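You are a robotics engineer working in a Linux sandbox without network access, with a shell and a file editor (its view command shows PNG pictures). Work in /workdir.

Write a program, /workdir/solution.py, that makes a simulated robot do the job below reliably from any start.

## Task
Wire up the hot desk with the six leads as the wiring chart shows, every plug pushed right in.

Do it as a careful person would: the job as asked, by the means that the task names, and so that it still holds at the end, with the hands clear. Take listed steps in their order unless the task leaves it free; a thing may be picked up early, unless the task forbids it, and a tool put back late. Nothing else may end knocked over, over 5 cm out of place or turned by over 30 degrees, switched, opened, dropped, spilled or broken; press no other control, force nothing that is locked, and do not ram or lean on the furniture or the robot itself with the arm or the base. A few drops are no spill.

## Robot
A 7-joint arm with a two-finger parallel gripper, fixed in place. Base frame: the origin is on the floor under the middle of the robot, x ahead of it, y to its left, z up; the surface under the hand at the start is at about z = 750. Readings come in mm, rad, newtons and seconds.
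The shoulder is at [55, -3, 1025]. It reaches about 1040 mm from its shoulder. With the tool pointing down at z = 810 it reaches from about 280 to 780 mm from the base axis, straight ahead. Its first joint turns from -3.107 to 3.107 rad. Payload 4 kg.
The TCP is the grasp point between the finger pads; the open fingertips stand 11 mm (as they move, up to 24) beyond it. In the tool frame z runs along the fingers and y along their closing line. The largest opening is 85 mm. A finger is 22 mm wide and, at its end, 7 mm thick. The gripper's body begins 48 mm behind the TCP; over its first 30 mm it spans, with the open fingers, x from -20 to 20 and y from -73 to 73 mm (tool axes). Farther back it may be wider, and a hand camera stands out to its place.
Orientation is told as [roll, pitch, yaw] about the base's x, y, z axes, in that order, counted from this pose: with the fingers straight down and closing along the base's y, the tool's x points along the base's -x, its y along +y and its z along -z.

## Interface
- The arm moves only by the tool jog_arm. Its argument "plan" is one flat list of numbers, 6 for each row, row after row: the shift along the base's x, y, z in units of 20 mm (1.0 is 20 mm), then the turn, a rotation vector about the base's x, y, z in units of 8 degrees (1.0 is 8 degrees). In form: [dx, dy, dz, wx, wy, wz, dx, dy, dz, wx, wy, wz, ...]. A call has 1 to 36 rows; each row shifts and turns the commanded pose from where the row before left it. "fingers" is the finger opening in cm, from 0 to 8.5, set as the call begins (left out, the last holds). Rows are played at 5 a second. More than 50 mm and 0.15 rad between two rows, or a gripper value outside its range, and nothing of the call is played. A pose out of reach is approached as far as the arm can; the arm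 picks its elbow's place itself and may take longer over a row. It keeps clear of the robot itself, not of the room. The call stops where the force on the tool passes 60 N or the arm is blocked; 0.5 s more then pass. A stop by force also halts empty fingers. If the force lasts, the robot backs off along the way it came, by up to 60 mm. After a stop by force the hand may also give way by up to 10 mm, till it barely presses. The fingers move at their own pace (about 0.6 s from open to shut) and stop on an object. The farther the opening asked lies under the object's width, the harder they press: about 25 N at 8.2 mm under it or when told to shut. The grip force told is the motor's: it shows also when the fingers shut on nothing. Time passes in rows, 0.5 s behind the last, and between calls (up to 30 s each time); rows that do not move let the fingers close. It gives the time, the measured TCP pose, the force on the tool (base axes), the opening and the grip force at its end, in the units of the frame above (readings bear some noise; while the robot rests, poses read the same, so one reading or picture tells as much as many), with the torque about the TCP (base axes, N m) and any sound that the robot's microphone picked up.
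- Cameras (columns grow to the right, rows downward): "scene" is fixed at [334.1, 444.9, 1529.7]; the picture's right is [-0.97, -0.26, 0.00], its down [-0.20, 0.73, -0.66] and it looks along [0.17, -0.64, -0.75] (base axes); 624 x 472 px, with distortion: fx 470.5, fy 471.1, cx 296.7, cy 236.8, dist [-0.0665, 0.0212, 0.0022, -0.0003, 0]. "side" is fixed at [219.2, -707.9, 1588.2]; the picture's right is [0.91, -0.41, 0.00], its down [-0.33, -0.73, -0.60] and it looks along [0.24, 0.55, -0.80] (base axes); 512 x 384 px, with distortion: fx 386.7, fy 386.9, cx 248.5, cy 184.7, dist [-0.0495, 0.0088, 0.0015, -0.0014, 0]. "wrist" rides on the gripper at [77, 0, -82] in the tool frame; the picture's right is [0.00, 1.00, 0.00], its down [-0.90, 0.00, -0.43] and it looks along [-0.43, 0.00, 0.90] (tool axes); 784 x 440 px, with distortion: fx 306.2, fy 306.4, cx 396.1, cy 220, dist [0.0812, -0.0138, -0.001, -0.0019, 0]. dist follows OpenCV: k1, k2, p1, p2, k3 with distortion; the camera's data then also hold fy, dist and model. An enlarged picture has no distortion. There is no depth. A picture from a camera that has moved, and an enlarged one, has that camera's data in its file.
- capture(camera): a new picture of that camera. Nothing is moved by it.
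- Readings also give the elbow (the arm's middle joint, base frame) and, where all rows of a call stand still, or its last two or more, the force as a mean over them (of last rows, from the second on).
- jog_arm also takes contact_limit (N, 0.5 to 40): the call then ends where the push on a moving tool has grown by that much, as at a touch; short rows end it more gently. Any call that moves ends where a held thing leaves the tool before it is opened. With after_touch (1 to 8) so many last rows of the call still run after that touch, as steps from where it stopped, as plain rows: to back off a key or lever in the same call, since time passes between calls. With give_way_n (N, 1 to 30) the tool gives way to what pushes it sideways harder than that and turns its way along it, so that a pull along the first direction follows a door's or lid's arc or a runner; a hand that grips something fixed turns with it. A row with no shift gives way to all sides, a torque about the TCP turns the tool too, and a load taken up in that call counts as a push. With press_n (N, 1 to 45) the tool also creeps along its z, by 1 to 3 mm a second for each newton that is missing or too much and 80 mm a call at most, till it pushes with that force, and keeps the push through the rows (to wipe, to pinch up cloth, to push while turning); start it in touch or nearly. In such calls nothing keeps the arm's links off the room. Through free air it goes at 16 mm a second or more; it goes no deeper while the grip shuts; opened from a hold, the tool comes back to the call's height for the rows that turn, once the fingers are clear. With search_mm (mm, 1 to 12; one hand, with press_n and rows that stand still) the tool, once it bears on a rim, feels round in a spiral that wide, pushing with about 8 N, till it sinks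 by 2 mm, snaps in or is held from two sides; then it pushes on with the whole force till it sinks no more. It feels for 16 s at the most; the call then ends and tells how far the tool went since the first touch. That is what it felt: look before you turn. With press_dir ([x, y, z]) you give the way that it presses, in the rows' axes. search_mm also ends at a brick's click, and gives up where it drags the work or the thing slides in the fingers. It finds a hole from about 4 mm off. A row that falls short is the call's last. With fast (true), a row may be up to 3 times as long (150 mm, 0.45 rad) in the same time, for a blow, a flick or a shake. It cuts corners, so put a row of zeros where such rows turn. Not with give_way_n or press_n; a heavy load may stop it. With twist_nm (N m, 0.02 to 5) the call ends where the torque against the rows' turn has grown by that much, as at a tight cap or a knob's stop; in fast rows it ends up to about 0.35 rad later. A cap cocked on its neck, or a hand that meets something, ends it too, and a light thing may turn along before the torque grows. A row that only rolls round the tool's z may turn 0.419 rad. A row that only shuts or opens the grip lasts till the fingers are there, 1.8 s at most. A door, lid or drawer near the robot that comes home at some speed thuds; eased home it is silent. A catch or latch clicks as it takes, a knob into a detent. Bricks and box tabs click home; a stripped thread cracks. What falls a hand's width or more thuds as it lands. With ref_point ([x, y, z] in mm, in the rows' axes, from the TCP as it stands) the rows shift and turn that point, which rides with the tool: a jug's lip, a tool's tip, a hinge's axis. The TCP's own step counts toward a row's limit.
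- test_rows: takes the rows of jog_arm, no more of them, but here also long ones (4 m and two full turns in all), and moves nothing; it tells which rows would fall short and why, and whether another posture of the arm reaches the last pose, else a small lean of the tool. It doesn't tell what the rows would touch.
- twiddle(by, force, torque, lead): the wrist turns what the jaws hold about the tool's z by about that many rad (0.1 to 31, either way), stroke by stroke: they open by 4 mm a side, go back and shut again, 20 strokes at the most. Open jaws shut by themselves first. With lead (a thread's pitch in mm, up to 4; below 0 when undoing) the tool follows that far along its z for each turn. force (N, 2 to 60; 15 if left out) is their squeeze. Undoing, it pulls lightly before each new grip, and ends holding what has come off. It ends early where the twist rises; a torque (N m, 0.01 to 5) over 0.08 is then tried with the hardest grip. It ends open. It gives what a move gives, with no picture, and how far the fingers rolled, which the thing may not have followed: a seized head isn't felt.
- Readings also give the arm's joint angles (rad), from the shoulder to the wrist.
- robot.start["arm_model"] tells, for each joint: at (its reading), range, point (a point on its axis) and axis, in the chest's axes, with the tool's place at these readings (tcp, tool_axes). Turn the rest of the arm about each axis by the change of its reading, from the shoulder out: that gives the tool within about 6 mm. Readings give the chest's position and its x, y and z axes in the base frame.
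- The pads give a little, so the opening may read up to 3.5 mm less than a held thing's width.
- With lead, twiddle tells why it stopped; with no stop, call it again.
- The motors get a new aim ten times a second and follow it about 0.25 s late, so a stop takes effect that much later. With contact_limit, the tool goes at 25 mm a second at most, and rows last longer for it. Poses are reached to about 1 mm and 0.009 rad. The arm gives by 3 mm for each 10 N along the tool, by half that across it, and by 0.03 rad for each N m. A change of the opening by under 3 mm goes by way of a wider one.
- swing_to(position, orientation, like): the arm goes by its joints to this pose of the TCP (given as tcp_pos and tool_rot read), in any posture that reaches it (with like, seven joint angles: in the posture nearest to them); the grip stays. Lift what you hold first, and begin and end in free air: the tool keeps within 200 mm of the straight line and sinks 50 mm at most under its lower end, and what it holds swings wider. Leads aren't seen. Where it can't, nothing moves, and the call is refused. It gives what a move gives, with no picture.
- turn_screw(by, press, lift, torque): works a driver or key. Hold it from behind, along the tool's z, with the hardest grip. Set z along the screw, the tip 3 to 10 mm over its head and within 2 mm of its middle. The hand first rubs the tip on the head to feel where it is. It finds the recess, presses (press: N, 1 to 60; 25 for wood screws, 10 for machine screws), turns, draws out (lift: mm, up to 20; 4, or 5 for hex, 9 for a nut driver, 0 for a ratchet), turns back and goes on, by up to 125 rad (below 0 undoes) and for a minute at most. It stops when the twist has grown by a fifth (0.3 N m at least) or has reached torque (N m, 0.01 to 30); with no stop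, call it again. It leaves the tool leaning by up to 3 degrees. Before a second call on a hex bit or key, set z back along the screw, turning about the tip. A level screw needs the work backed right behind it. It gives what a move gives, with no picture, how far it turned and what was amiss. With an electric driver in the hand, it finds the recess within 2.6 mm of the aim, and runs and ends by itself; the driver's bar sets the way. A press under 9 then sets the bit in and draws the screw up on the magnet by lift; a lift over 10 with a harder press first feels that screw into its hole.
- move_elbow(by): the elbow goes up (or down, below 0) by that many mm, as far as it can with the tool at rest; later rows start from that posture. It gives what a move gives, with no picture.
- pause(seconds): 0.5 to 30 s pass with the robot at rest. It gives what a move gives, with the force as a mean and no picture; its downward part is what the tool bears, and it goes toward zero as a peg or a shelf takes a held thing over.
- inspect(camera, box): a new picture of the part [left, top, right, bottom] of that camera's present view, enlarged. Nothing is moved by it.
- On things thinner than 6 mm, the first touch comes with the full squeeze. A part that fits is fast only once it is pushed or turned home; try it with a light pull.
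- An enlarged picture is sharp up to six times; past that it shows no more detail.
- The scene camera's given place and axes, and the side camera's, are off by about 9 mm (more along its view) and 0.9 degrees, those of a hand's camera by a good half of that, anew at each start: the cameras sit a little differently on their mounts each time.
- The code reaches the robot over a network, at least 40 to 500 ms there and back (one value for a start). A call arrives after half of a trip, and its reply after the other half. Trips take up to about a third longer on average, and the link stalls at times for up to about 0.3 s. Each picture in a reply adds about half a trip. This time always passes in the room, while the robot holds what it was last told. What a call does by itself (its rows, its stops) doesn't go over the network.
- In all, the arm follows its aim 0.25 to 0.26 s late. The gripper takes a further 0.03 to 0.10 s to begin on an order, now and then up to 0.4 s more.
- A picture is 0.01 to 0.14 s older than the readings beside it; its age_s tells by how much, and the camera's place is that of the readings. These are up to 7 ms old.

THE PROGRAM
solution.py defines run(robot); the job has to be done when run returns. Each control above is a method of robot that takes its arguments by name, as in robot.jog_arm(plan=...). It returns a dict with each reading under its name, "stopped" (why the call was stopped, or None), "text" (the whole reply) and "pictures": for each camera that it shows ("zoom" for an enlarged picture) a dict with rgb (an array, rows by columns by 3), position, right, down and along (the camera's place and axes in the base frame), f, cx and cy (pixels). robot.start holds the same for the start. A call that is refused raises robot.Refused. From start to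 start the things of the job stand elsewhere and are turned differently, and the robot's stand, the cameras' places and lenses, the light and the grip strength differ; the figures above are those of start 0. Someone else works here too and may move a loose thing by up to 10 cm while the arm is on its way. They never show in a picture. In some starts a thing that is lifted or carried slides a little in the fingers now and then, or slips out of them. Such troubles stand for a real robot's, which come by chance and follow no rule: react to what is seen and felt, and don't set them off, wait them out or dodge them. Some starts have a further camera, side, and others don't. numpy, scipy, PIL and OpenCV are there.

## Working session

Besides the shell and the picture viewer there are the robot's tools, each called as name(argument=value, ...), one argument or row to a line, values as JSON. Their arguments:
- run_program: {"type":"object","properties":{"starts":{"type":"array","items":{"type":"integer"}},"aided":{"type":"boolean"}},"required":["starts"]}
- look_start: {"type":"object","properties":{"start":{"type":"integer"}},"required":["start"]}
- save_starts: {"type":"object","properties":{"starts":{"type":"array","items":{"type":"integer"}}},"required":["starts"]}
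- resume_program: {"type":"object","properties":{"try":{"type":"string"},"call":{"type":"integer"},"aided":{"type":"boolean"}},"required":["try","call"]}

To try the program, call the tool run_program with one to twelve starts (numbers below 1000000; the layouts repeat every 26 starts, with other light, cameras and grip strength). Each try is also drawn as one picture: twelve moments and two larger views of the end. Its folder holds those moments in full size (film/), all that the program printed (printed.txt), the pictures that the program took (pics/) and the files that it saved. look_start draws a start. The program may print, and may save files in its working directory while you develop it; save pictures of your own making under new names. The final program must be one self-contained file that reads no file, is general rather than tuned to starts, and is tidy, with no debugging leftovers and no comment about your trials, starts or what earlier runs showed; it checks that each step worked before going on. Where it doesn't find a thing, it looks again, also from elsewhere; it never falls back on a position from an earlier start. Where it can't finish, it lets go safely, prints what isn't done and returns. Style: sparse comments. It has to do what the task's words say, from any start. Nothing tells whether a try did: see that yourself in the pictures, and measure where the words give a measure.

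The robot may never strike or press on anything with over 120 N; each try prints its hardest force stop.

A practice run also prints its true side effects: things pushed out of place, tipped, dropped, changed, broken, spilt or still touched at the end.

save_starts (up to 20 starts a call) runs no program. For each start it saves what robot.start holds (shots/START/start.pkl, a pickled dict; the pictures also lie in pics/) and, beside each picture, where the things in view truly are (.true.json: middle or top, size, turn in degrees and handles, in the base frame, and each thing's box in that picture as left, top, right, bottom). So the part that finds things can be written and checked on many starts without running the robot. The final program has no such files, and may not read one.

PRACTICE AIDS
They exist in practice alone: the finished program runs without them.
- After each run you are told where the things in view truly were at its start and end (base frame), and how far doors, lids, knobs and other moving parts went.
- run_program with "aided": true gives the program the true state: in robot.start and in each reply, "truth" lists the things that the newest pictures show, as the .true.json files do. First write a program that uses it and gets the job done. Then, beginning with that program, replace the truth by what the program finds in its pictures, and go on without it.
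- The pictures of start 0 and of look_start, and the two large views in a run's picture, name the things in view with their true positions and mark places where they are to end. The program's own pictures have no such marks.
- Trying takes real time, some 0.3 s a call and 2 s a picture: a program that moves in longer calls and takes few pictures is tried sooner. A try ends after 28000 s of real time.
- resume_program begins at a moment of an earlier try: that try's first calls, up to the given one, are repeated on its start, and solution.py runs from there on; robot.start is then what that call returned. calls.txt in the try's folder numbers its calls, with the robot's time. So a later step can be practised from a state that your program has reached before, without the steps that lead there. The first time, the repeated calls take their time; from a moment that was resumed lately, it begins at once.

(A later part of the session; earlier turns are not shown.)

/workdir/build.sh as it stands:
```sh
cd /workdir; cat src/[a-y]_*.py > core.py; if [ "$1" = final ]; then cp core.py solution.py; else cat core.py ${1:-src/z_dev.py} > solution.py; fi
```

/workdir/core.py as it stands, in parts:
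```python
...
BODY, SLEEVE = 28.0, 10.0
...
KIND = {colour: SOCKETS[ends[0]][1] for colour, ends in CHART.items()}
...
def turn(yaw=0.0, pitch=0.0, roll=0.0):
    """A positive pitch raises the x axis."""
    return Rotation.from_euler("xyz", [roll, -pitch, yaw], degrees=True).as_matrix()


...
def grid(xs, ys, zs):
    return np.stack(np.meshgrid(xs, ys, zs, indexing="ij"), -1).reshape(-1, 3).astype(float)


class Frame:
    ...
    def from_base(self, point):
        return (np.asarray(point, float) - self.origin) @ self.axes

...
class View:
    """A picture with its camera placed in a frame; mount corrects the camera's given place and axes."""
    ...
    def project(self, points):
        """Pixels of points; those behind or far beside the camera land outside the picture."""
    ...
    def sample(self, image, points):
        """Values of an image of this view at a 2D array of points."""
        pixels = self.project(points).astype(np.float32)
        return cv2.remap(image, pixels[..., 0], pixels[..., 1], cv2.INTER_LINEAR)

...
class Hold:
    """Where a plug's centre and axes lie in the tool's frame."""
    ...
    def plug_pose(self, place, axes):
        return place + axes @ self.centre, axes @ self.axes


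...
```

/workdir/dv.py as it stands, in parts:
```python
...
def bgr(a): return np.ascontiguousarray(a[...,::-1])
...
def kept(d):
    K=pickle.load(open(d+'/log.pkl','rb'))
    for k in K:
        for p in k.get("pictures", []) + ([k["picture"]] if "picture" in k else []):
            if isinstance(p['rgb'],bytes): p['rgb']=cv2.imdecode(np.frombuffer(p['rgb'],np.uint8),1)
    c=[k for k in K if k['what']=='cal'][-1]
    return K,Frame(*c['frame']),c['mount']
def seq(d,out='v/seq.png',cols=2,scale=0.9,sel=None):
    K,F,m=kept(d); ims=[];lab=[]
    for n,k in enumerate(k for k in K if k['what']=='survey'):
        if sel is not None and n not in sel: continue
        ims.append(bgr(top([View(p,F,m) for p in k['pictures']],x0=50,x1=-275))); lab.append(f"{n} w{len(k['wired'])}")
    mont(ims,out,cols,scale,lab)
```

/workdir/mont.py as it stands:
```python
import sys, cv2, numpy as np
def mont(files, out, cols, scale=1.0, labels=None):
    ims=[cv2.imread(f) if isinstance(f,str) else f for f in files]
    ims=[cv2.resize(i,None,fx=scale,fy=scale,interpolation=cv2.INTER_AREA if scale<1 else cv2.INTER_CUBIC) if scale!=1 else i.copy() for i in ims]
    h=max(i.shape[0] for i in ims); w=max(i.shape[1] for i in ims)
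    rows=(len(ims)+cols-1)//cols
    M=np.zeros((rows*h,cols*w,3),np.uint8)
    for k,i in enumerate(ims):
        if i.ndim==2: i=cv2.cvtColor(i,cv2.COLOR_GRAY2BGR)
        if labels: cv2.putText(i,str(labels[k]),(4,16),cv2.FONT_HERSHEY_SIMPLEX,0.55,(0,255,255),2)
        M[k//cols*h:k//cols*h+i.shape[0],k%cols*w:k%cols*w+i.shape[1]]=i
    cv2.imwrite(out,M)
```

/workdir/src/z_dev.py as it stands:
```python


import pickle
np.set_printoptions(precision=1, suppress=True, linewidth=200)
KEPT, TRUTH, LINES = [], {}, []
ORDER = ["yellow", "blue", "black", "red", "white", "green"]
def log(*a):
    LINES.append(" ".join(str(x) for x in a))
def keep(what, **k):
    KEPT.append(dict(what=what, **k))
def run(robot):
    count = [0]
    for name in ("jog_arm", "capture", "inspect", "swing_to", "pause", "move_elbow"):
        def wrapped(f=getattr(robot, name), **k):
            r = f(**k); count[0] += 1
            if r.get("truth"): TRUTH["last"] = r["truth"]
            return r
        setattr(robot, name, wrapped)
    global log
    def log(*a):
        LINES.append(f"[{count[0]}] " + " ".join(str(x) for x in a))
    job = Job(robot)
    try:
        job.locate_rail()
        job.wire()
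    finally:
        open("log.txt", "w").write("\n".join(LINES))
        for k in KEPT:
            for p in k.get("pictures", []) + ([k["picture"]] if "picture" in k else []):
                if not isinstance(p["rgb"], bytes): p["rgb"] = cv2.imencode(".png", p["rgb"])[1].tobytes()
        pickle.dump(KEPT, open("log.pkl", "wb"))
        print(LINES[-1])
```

View /workdir/v/seq.png

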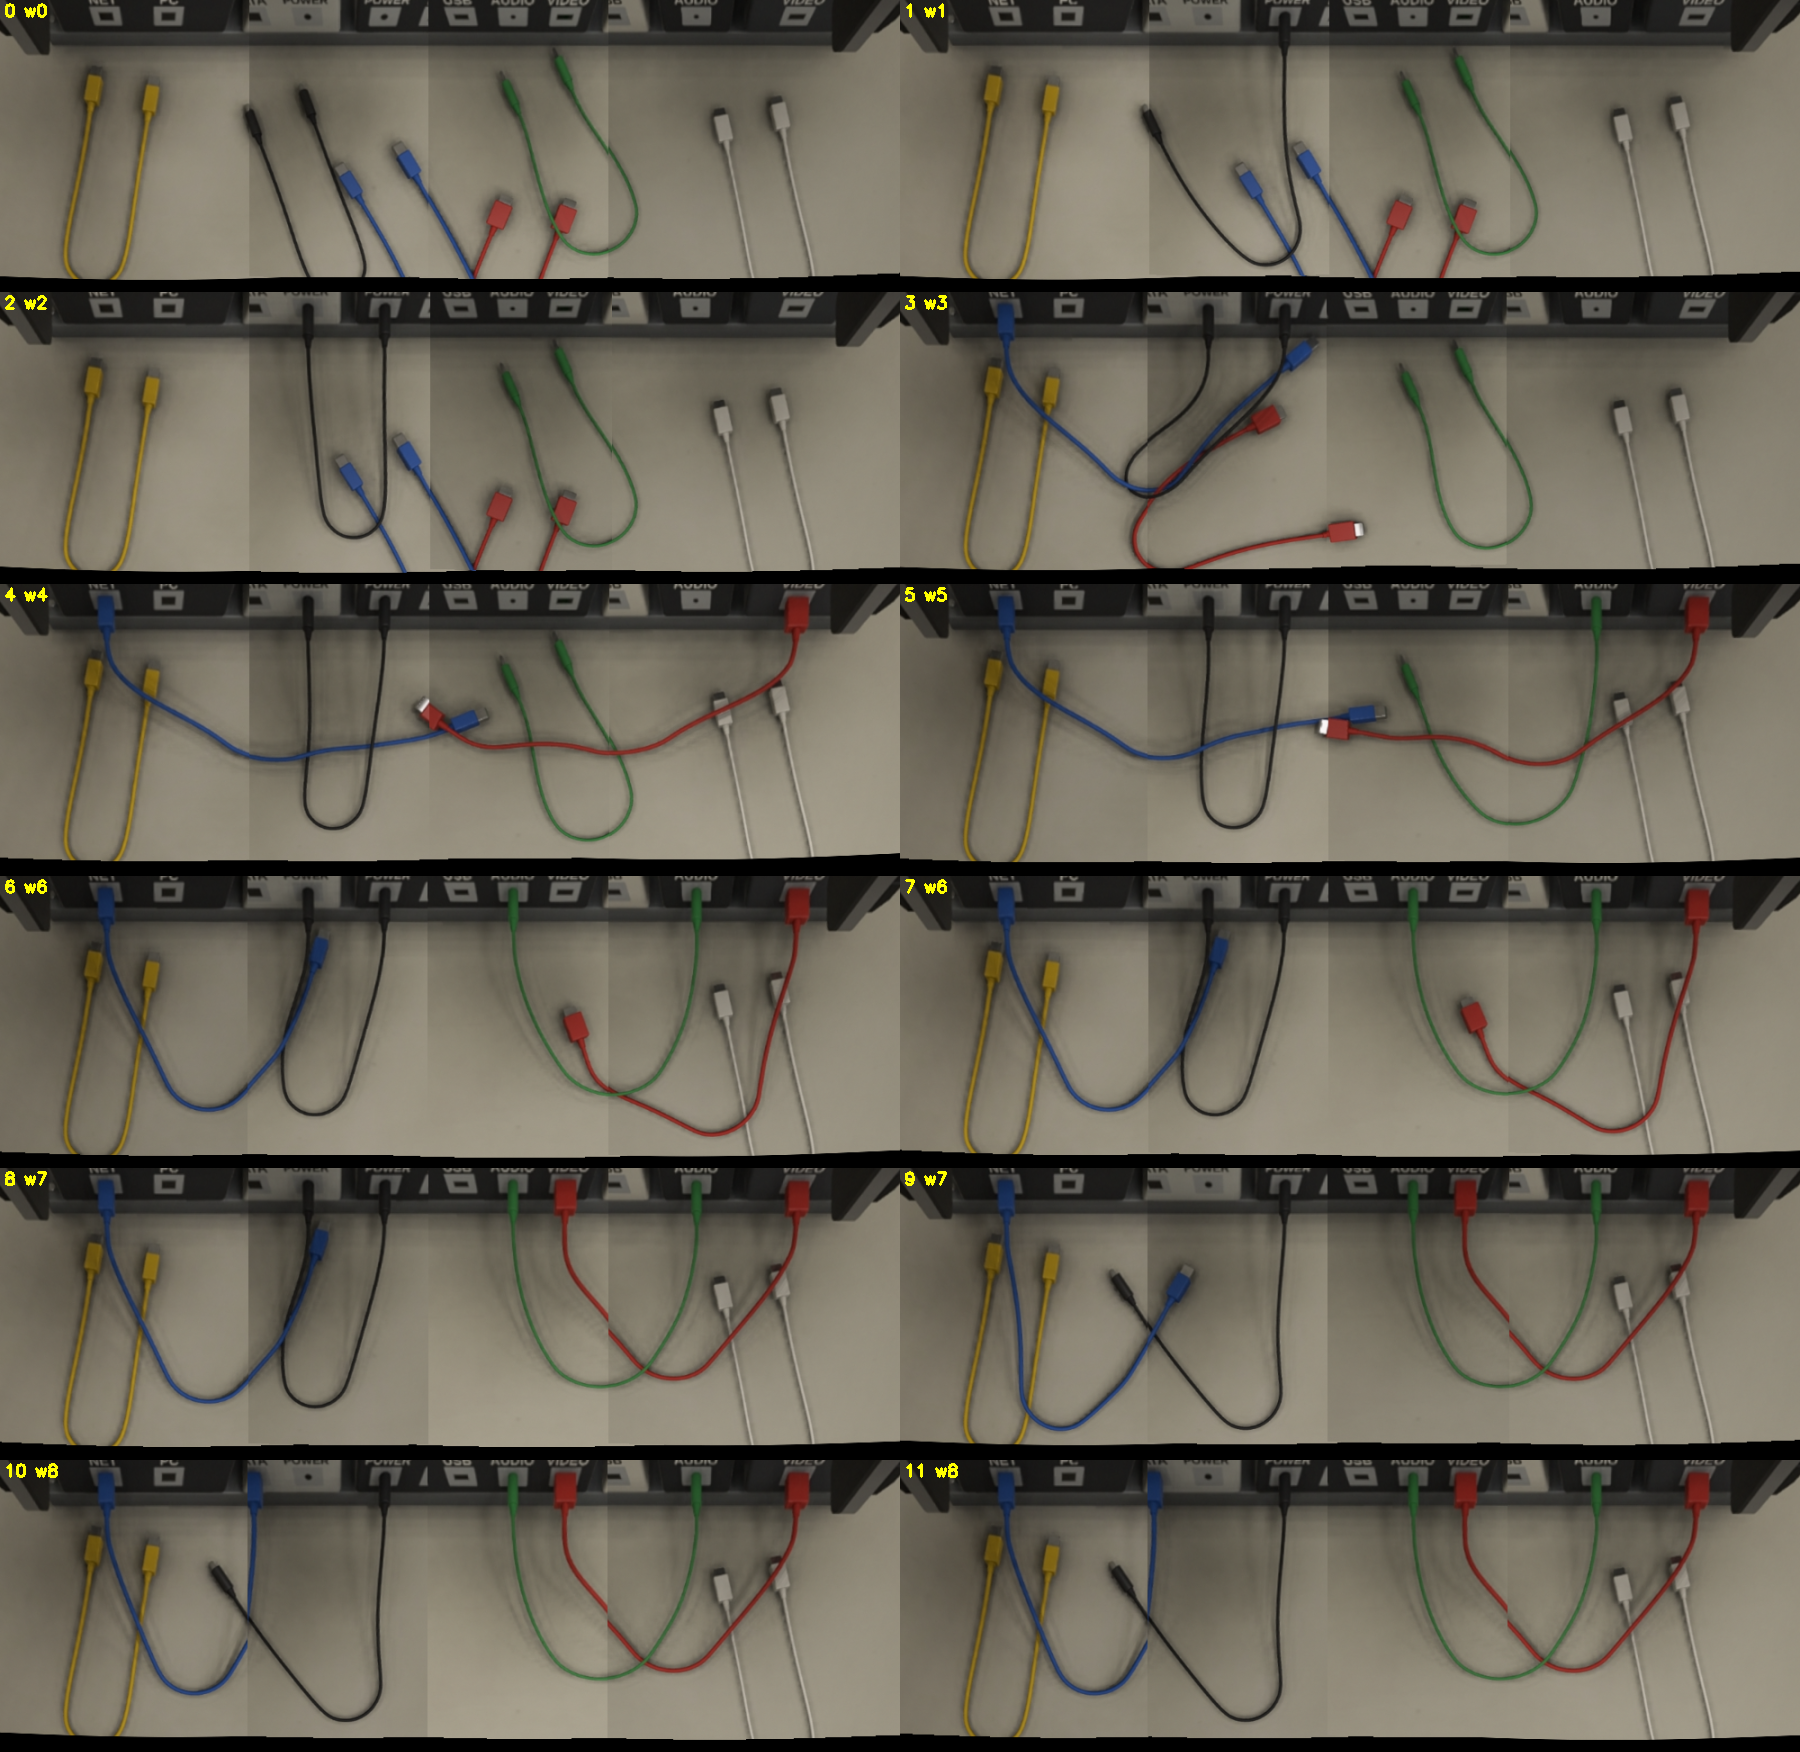

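```bash
cd /workdir && cat > t9.py <<'E'
from dv import *
import sys
for d in sorted(glob.glob(sys.argv[1])):
    K,F,m=kept(d)
    for k in K:
        if k['what']!='zoom' or k['tag']=='in': continue
        c,A=Hold(*k['hold']).plug_pose(*k['pose'])
        T=[t for t in k['truth'] if t['name']==k['colour']+' plug']
        if not T: continue
        t=min(T,key=lambda t:np.linalg.norm(F.from_base(t['centre'])-c))
        e=(F.from_base(t['centre'])-c)@A-[(KIND[k['colour']].tip-10)/2,0,0]
        print(d[9:],k['colour'],k['tag'],e,t['tilt'],end=' | ' if k['tag']=='desk' else '\n')
E
python3 t9.py 'runs/015_*'; python3 -c "
from dv import *
seq('runs/015_start2',sel=[0,2,3,4,5,6],out='v/a.png');seq('runs/015_start0',sel=[0,2,3,4,5,6],out='v/b.png')
mont(['v/a.png','v/b.png'],'v/seq.png',1)"
```

```text
start0 white desk [-0.6 -0.3  0.2] 90 | start0 white before [-0.8 -0.1  0.3] 91
start0 white desk [ 2.3 -0.2  0.2] 90 | start0 white before [ 2.  -0.7 -0. ] 90
start0 green desk [-0.3 -0.9  0.2] 90 | start0 green before [-0.3 -1.4  0.1] 90
start2 black desk [-0.8  0.5  0.1] 90 | start2 black before [-1.   0.8 -0.5] 90
start2 black desk [-1.8 -1.6  0.1] 91 | start2 black before [-2.4 -1.8 -0.2] 91
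start2 yellow desk [-0.3  0.5  0.1] 90 | start2 yellow before [-1.1  0.   0.4] 90
start2 yellow desk [ 0.  -0.9  0.1] 90 | start2 yellow before [-0.3 -0.4 -0.2] 92
start7 black desk [-2.8 -0.5  0.1] 90 | start7 black before [-3.2  0.1 -0.2] 90
start7 black desk [-1.7 -1.3  0.1] 90 | start7 black before [-1.4 -1.7  0.4] 90
start7 blue desk [1.1 0.3 0.1] 90 | start7 blue before [0.6 0.  0.7] 90
start7 green desk [0.3 0.2 0.1] 90 | start7 green before [-0.2  0.3  0.3] 90
start7 green desk [-1.3  0.3  0.1] 90 | start7 green before [-1.1  0.8 -0.4] 90
start7 blue desk [-1.7  0.6  1.1] 87 | start7 blue before [-1.6  0.6  0.4] 86
start7 blue desk [-1.4  0.8  1.1] 87 | start7 blue before [-0.6  1.1  1.1] 87
```

View /workdir/v/seq.png

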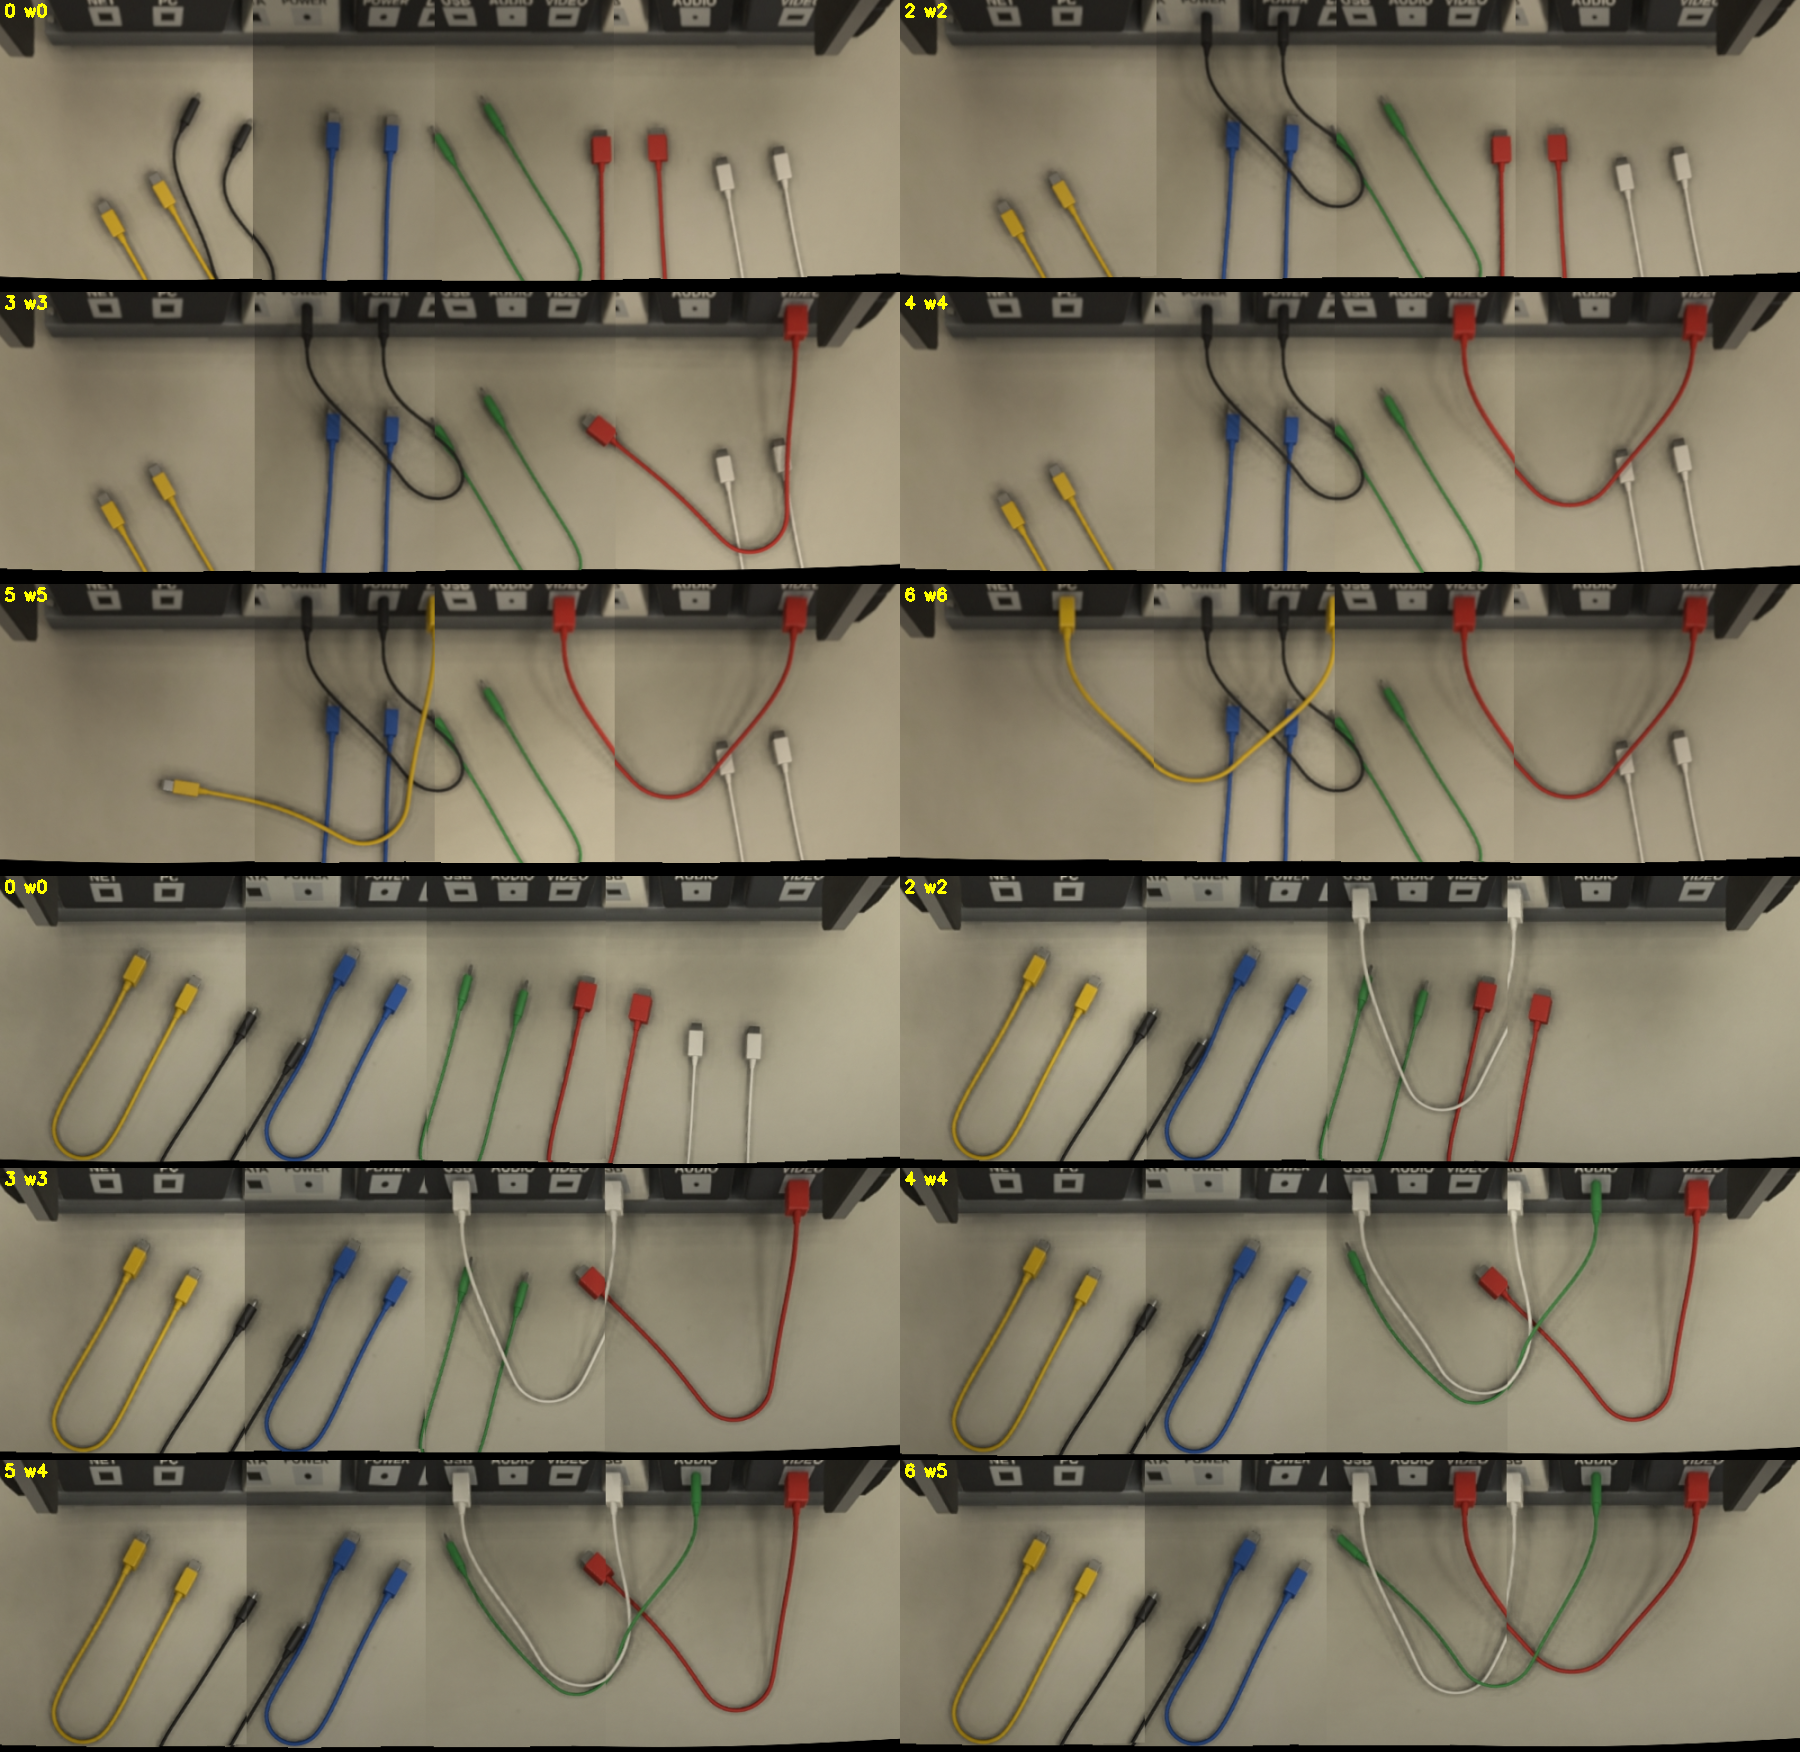

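```bash
cd /workdir && cat > t10.py <<'E'
from dv import *
ims=[];lab=[];seen=set()
for d in sorted(glob.glob('runs/015_*')):
    K,F,m=kept(d)
    for k in K:
        if k['what']=='zoom' and k['tag'] in('before','desk') and (k['colour'],k['tag'],k['colour']=='black' and round(k['pose'][0][1]/70)) not in seen and (k['tag']=='before' or k['colour'] in ('black','white')):
            seen.add((k['colour'],k['tag'],k['colour']=='black' and round(k['pose'][0][1]/70)))
            v=View(k['picture'],F,m); im=np.clip(255*(v.rgb/200.)**0.7,0,255).astype(np.uint8); im=bgr(im)
            kind=KIND[k['colour']]; h=Hold(*k['hold']); h.centre[1]=0; c,A=h.plug_pose(*k['pose'])
            for p in grid([-14,14],[-kind.width/2,kind.width/2],[0] if kind.round else [-kind.height/2,kind.height/2]).tolist()+[[-24,0,0],[14+kind.tip,0,0]]:
                cv2.circle(im,tuple(v.project(c+A@p).round().astype(int)),3,(255,0,255),-1)
            ims.append(im[:,220:564]); lab.append(k['colour']+k['tag'])
print(len(ims),v.focal)
mont(ims[:15],'v/z.png',5,1.05,lab)
E
python3 t10.py
```

```text
10 [1343.2 1343.2]
```

View /workdir/v/z.png

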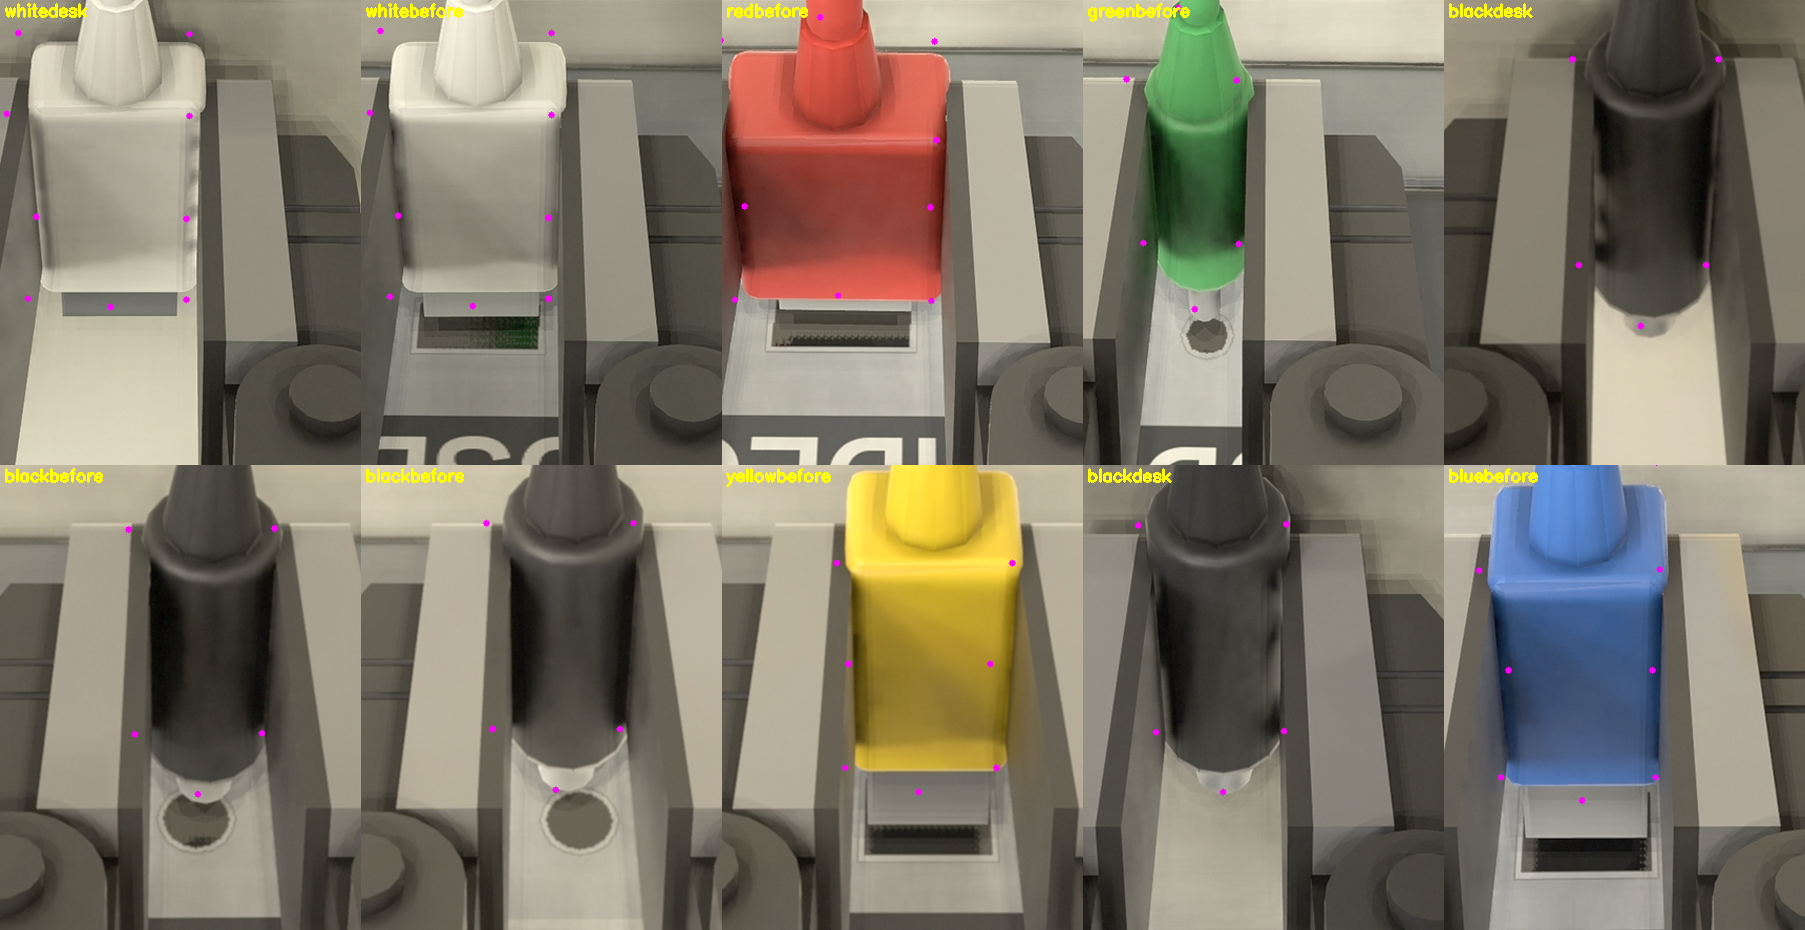

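```bash
cd /workdir && cat > src/e_outline.py <<'E'

# ---------------------------------------------------------------- a plug's outline

def prism(x0, x1, width, height, round_):
    """Points on a box or a cylinder along x whose edges are rounded by a millimetre or less."""
    bevel = min(1.0, height / 10)
    angles = np.radians(np.arange(0, 360, 15) + 7.5)
    ring = np.stack([np.cos(angles), np.sin(angles)], 1)
    rings = []
    for angle in np.radians([0, 45, 90]):
        inner, rim = np.array([width, height]) / 2 - bevel, bevel * np.cos(angle)
        section = ring * (inner + rim) if round_ else np.sign(ring) * inner + ring * rim
        inset = bevel * (1 - np.sin(angle))
        rings += [np.c_[np.full(len(ring), x), section] for x in (x0 + inset, x1 - inset)]
    return np.vstack(rings)


def plug_parts(kind):
    """The body and the tip in the plug's own frame."""
    return (prism(-BODY / 2, BODY / 2, kind.width, kind.height, kind.round),
            prism(BODY / 2, BODY / 2 + kind.tip, kind.tip_w, kind.tip_h, kind.round))


def hull_of(view, points):
    pixels = view.project(points).astype(np.float32)
    order = cv2.convexHull(pixels, returnPoints=False).ravel()
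    return order, pixels[order]


def outline(view, kind, centre, axes, with_tip=True):
    """Points of the plug (in its own frame) that lie on its outline in a view, and the outline's normals."""
    body, tip = plug_parts(kind)
    tail = prism(-BODY / 2 - 25, -BODY / 2, 8, 8, True)
    points, normals = [], []
    for part, cover in ((body, tail), (tip, body))[:1 + with_tip]:
        order, corners = hull_of(view, centre + part @ axes.T)
        hidden = hull_of(view, centre + cover @ axes.T)[1]
        sides = np.roll(corners, -1, 0) - corners
        lengths = np.linalg.norm(sides, axis=1)
        ends = np.cumsum(lengths)
        for run in np.arange(0, ends[-1], 0.6 * view.focal[0] / np.linalg.norm(centre - view.eye)):
            k = np.searchsorted(ends, run, side="right")
            share = 1 - (ends[k] - run) / lengths[k]
            if cv2.pointPolygonTest(hidden, [float(v) for v in corners[k] + share * sides[k]], True) < -2:
                points.append(part[order[k]] * (1 - share) + part[order[(k + 1) % len(order)]] * share)
                normals.append([sides[k, 1] / lengths[k], -sides[k, 0] / lengths[k]])
    return np.array(points), np.array(normals)


def edge_strength(view, points, normals, blur):
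    """How strong an edge (0 to 1) the picture has across each of a 2D array of outline points."""
    image = cv2.GaussianBlur(np.log(view.rgb.astype(np.float32) + 12), (0, 0), blur)
    across = sum(view.sample(cv2.Sobel(image, cv2.CV_32F, 1 - k, k) * blur / 3.2, points) * normals[:, k, None]
                 for k in (0, 1))
    step = np.linalg.norm(across, axis=-1)
    return step / (step + 0.3)


def fit_outline(view, kind, centre, axes):
    """The pose of a held plug near the expected one, and how well its outline matches (0 to 1)."""
    ray = (centre - view.eye) / np.linalg.norm(centre - view.eye)
    ways = np.array([axes[:, 1], np.cross(ray, axes[:, 1]), ray])
    state = np.zeros(4)
    for spans, counts, blur in (((2, 7, 0, 20), (9, 29, 1, 17), 3.5), ((0.6, 1.2, 6, 5), (5, 9, 9, 9), 2.0),
                                ((0.2, 0.3, 2, 1.5), (5, 7, 9, 7), 1.2)):
        points, normals = outline(view, kind, centre + state[:3] @ ways, axes @ turn(0, state[3]))
        steps = [np.linspace(-span, span, count) for span, count in zip(spans, counts)]
        states = state + np.array(list(itertools.product(*steps)))
        turns = axes @ Rotation.from_euler("y", -states[:, 3:], degrees=True).as_matrix()
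        placed = (centre + states[:, :3] @ ways)[:, None] + points @ turns.transpose(0, 2, 1)
        strength = edge_strength(view, placed, normals, blur)
        weights = 0.3 + np.abs(normals[:, 1])
        score = strength @ weights / weights.sum()
        best = np.argmax(score - np.abs(states) @ [0, 0.002, 0.001, 0.001])
        state = states[best]
    return centre + state[:3] @ ways, axes @ turn(0, state[3]), score[best]
E
bash build.sh; cat > t11.py <<'E'
from dv import *
import sys
rng=np.random.default_rng(0)
ims=[]
for d in sorted(glob.glob(sys.argv[1])):
    K,F,m=kept(d)
    for k in K:
        if k['what']!='zoom' or k['tag']=='in': continue
        v=View(k['picture'],F,m); kind=KIND[k['colour']]
        h=Hold(*k['hold']); h.centre[1]=0; c,A=h.plug_pose(*k['pose'])
        t0=time.time(); c1,A1,s=fit_outline(v,kind,c,A); dt=time.time()-t0
        pit=lambda A:np.degrees(np.arcsin(A[2,0]))
        dx=A@[rng.uniform(-4,4),0,rng.uniform(-3,3)]; c2,A2,s2=fit_outline(v,kind,c+dx,A@turn(0,rng.uniform(-10,10)))
        T=[t for t in k['truth'] if t['name']==k['colour']+' plug']; e=''
        if T:
            t=min(T,key=lambda t:np.linalg.norm(F.from_base(t['centre'])-c))
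            e=str((F.from_base(t['centre'])-c)@A-[(kind.tip-10)/2,0,0])+str(t['tilt'])
        print(d[14:],k['colour'][:3],k['tag'][:3],(c1-c)@A,round(pit(A1),1),round(s,2),'true',e,'pert',(c2-c1)@A,round(pit(A2)-pit(A1),1),round(s2,2))
print(dt, (v.axes.T@k['pose'][1]).round(3).tolist(), v.middle)
E
python3 t11.py 'runs/015_*'
```

```text
0 whi des [ 0.8  1.2 -0.5] -2.2 0.66 true [-0.6 -0.   0.2]90 pert [ 1.   0.  -0.7] 0.1 0.65
0 whi bef [ 0.5  1.3 -0.2] -1.7 0.64 true [-0.8  0.2  0.3]91 pert [-0.1 -0.   0.1] -0.2 0.64
0 whi des [ 2.6  0.7 -0.6] -2.5 0.6 true [2.3 0.1 0.2]90 pert [ 2.1 -0.2 -1.2] 0.1 0.61
0 whi bef [ 3.2  1.4 -0.7] -2.1 0.67 true [ 2.  -0.4 -0. ]90 pert [ 0.7 -0.  -0.5] 0.6 0.68
0 red des [-0.4  1.4  1.1] -3.0 0.66 true  pert [ 0.4 -0.  -0.3] 0.1 0.66
0 red bef [-0.5  1.1  1.1] -2.7 0.68 true  pert [ 0.5 -0.  -0.4] 0.3 0.68
0 gre des [ 7.4  0.4 -3.3] -2.7 0.56 true [-0.3  0.3  0.2]90 pert [-1.3  0.   0.8] -0.4 0.55
0 gre bef [ 7.6  0.9 -3. ] -1.8 0.56 true [-0.3 -0.2  0.1]90 pert [-7.3 -0.   1. ] -2.1 0.48
0 red des [0.7 1.3 0.9] -3.0 0.61 true  pert [ 0.5  0.  -0.4] 0.2 0.62
0 red des [-1.6  1.6  1.9] -3.7 0.63 true  pert [ 0.7 -0.1 -0.6] 0.5 0.62
0 red bef [-1.5  1.3  1.3] -3.6 0.7 true  pert [-0.3  0.1  0.3] -0.0 0.7
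2 bla des [ 7.5  1.  -3.5] -6.2 0.52 true [-0.8 -0.1  0.1]90 pert [1.5 0.1 0.7] -9.0 0.55
2 bla bef [ 4.6  0.9 -3.9] 4.0 0.53 true [-1.   0.2 -0.5]90 pert [-0.2 -0.1  1.5] -8.3 0.53
2 bla des [ 6.7  0.9 -2.1] -16.0 0.5 true [-1.8 -0.1  0.1]91 pert [-0.2  0.  -0.9] 4.4 0.46
2 bla bef [ 1.7  1.2 -2.7] 1.7 0.55 true [-2.4 -0.3 -0.2]91 pert [ 2.   0.1 -1.8] 2.8 0.56
2 red des [-2.7  0.7  1.4] -3.2 0.59 true  pert [0.  0.  0.1] -0.3 0.59
2 red bef [-1.   0.7  0.4] -2.2 0.69 true  pert [-1.   0.1  0.9] -0.8 0.69
2 red des [1.3 1.3 0.8] -3.2 0.57 true  pert [-0.4  0.   0.4] -0.3 0.57
2 red bef [1.5 0.6 0.2] -2.9 0.68 true  pert [ 0.7  0.  -0.6] 0.5 0.69
2 yel des [-0.4  1.1  1.1] -1.8 0.52 true [-0.3  0.5  0.1]90 pert [11.2 -0.1 -2.7] -22.5 0.58
2 yel bef [0.4 0.9 0.5] -1.1 0.64 true [-1.1  0.1  0.4]90 pert [-1. -0.  1.] -0.9 0.64
2 yel des [ 2.1  1.1 -0.6] -0.2 0.47 true [ 0.  -0.3  0.1]90 pert [-0.6  0.2  0.4] -0.3 0.46
2 yel bef [1.1 1.2 0.5] 0.0 0.66 true [-0.3  0.2 -0.2]92 pert [-0.4  0.1  0.4] -0.2 0.66
7 bla des [ 8.3  0.4 -2.4] -20.5 0.49 true [-2.8 -0.1  0.1]90 pert [-6.6 -0.3  1.2] 15.3 0.49
7 bla bef [ 6.2 -0.  -4.3] -4.6 0.56 true [-3.2  0.4 -0.2]90 pert [-3.7  0.2  1.1] 8.2 0.58
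7 bla des [ 6.9 -0.1 -3.3] -8.5 0.56 true [-1.7  0.1  0.1]90 pert [-0.5  0.1  0. ] 1.4 0.57
7 bla bef [ 7.2 -0.1 -3.8] -5.1 0.62 true [-1.4 -0.4  0.4]90 pert [ 2.5 -0.1 -1.6] 0.2 0.65
7 blu des [1.1 0.2 0.5] -2.3 0.59 true [1.1 0.1 0.1]90 pert [-0.5  0.   0.3] -0.0 0.59
7 blu bef [1.6 0.4 0.4] -2.0 0.67 true [ 0.6 -0.2  0.7]90 pert [ 0.5  0.  -0.3] 0.2 0.67
7 red des [1.4 0.9 1.7] -3.0 0.6 true  pert [-0.3 -0.   0.2] 0.1 0.61
7 red bef [2.1 0.5 0.2] 1.2 0.71 true  pert [-0.8 -0.   0.6] -0.5 0.7
7 gre des [ 6.9  0.4 -2.3] -2.7 0.57 true [ 0.3 -0.2  0.1]90 pert [-0.1  0.   0.1] -0.1 0.56
7 gre bef [ 7.9  0.3 -2.6] -2.8 0.59 true [-0.2  0.   0.3]90 pert [-4.7  0.   2.7] -0.7 0.54
7 gre des [ 3.5  0.2 -1.3] -3.7 0.55 true [-1.3 -0.2  0.1]90 pert [2.  0.1 2.4] -16.9 0.57
7 gre bef [ 2.7  0.2 -2.2] 1.7 0.54 true [-1.1  0.2 -0.4]90 pert [ 1.5 -0.1 -1.1] 0.3 0.55
7 red des [-1.7  0.6  1.9] -3.7 0.61 true  pert [-0.  0.  0.] -0.1 0.61
7 red des [0.8 0.7 0.9] -3.5 0.6 true  pert [-0.6 -0.   0.4] 0.0 0.6
7 red bef [1.2 0.1 0.7] -2.5 0.7 true  pert [ 0.2  0.  -0.2] 0.1 0.7
7 blu des [ 5.8  2.3 -3.1] -3.8 0.52 true [-1.7 -0.5  1.1]87 pert [ 0.1  0.1 -0. ] -0.2 0.53
7 blu bef [-0.3  0.5 -0.3] -11.1 0.44 true [-1.6 -0.5  0.4]86 pert [ 0. -0. -0.] 0.1 0.44
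7 blu des [-1.9  0.4  3.2] -6.0 0.6 true [-1.4  0.1  1.1]87 pert [ 0.6 -0.1 -0.5] 0.6 0.6
7 blu bef [-0.3  0.4  1.2] -5.0 0.68 true [-0.6  0.5  1.1]87 pert [-0.1  0.1  0.1] -0.2 0.68Traceback (most recent call last):
  File "/workdir/t11.py", line 19, in <module>
    print(dt, (v.axes.T@k['pose'][1]).round(3).tolist(), v.middle)
                        ~^^^^^^^^
KeyError: 'pose'
```

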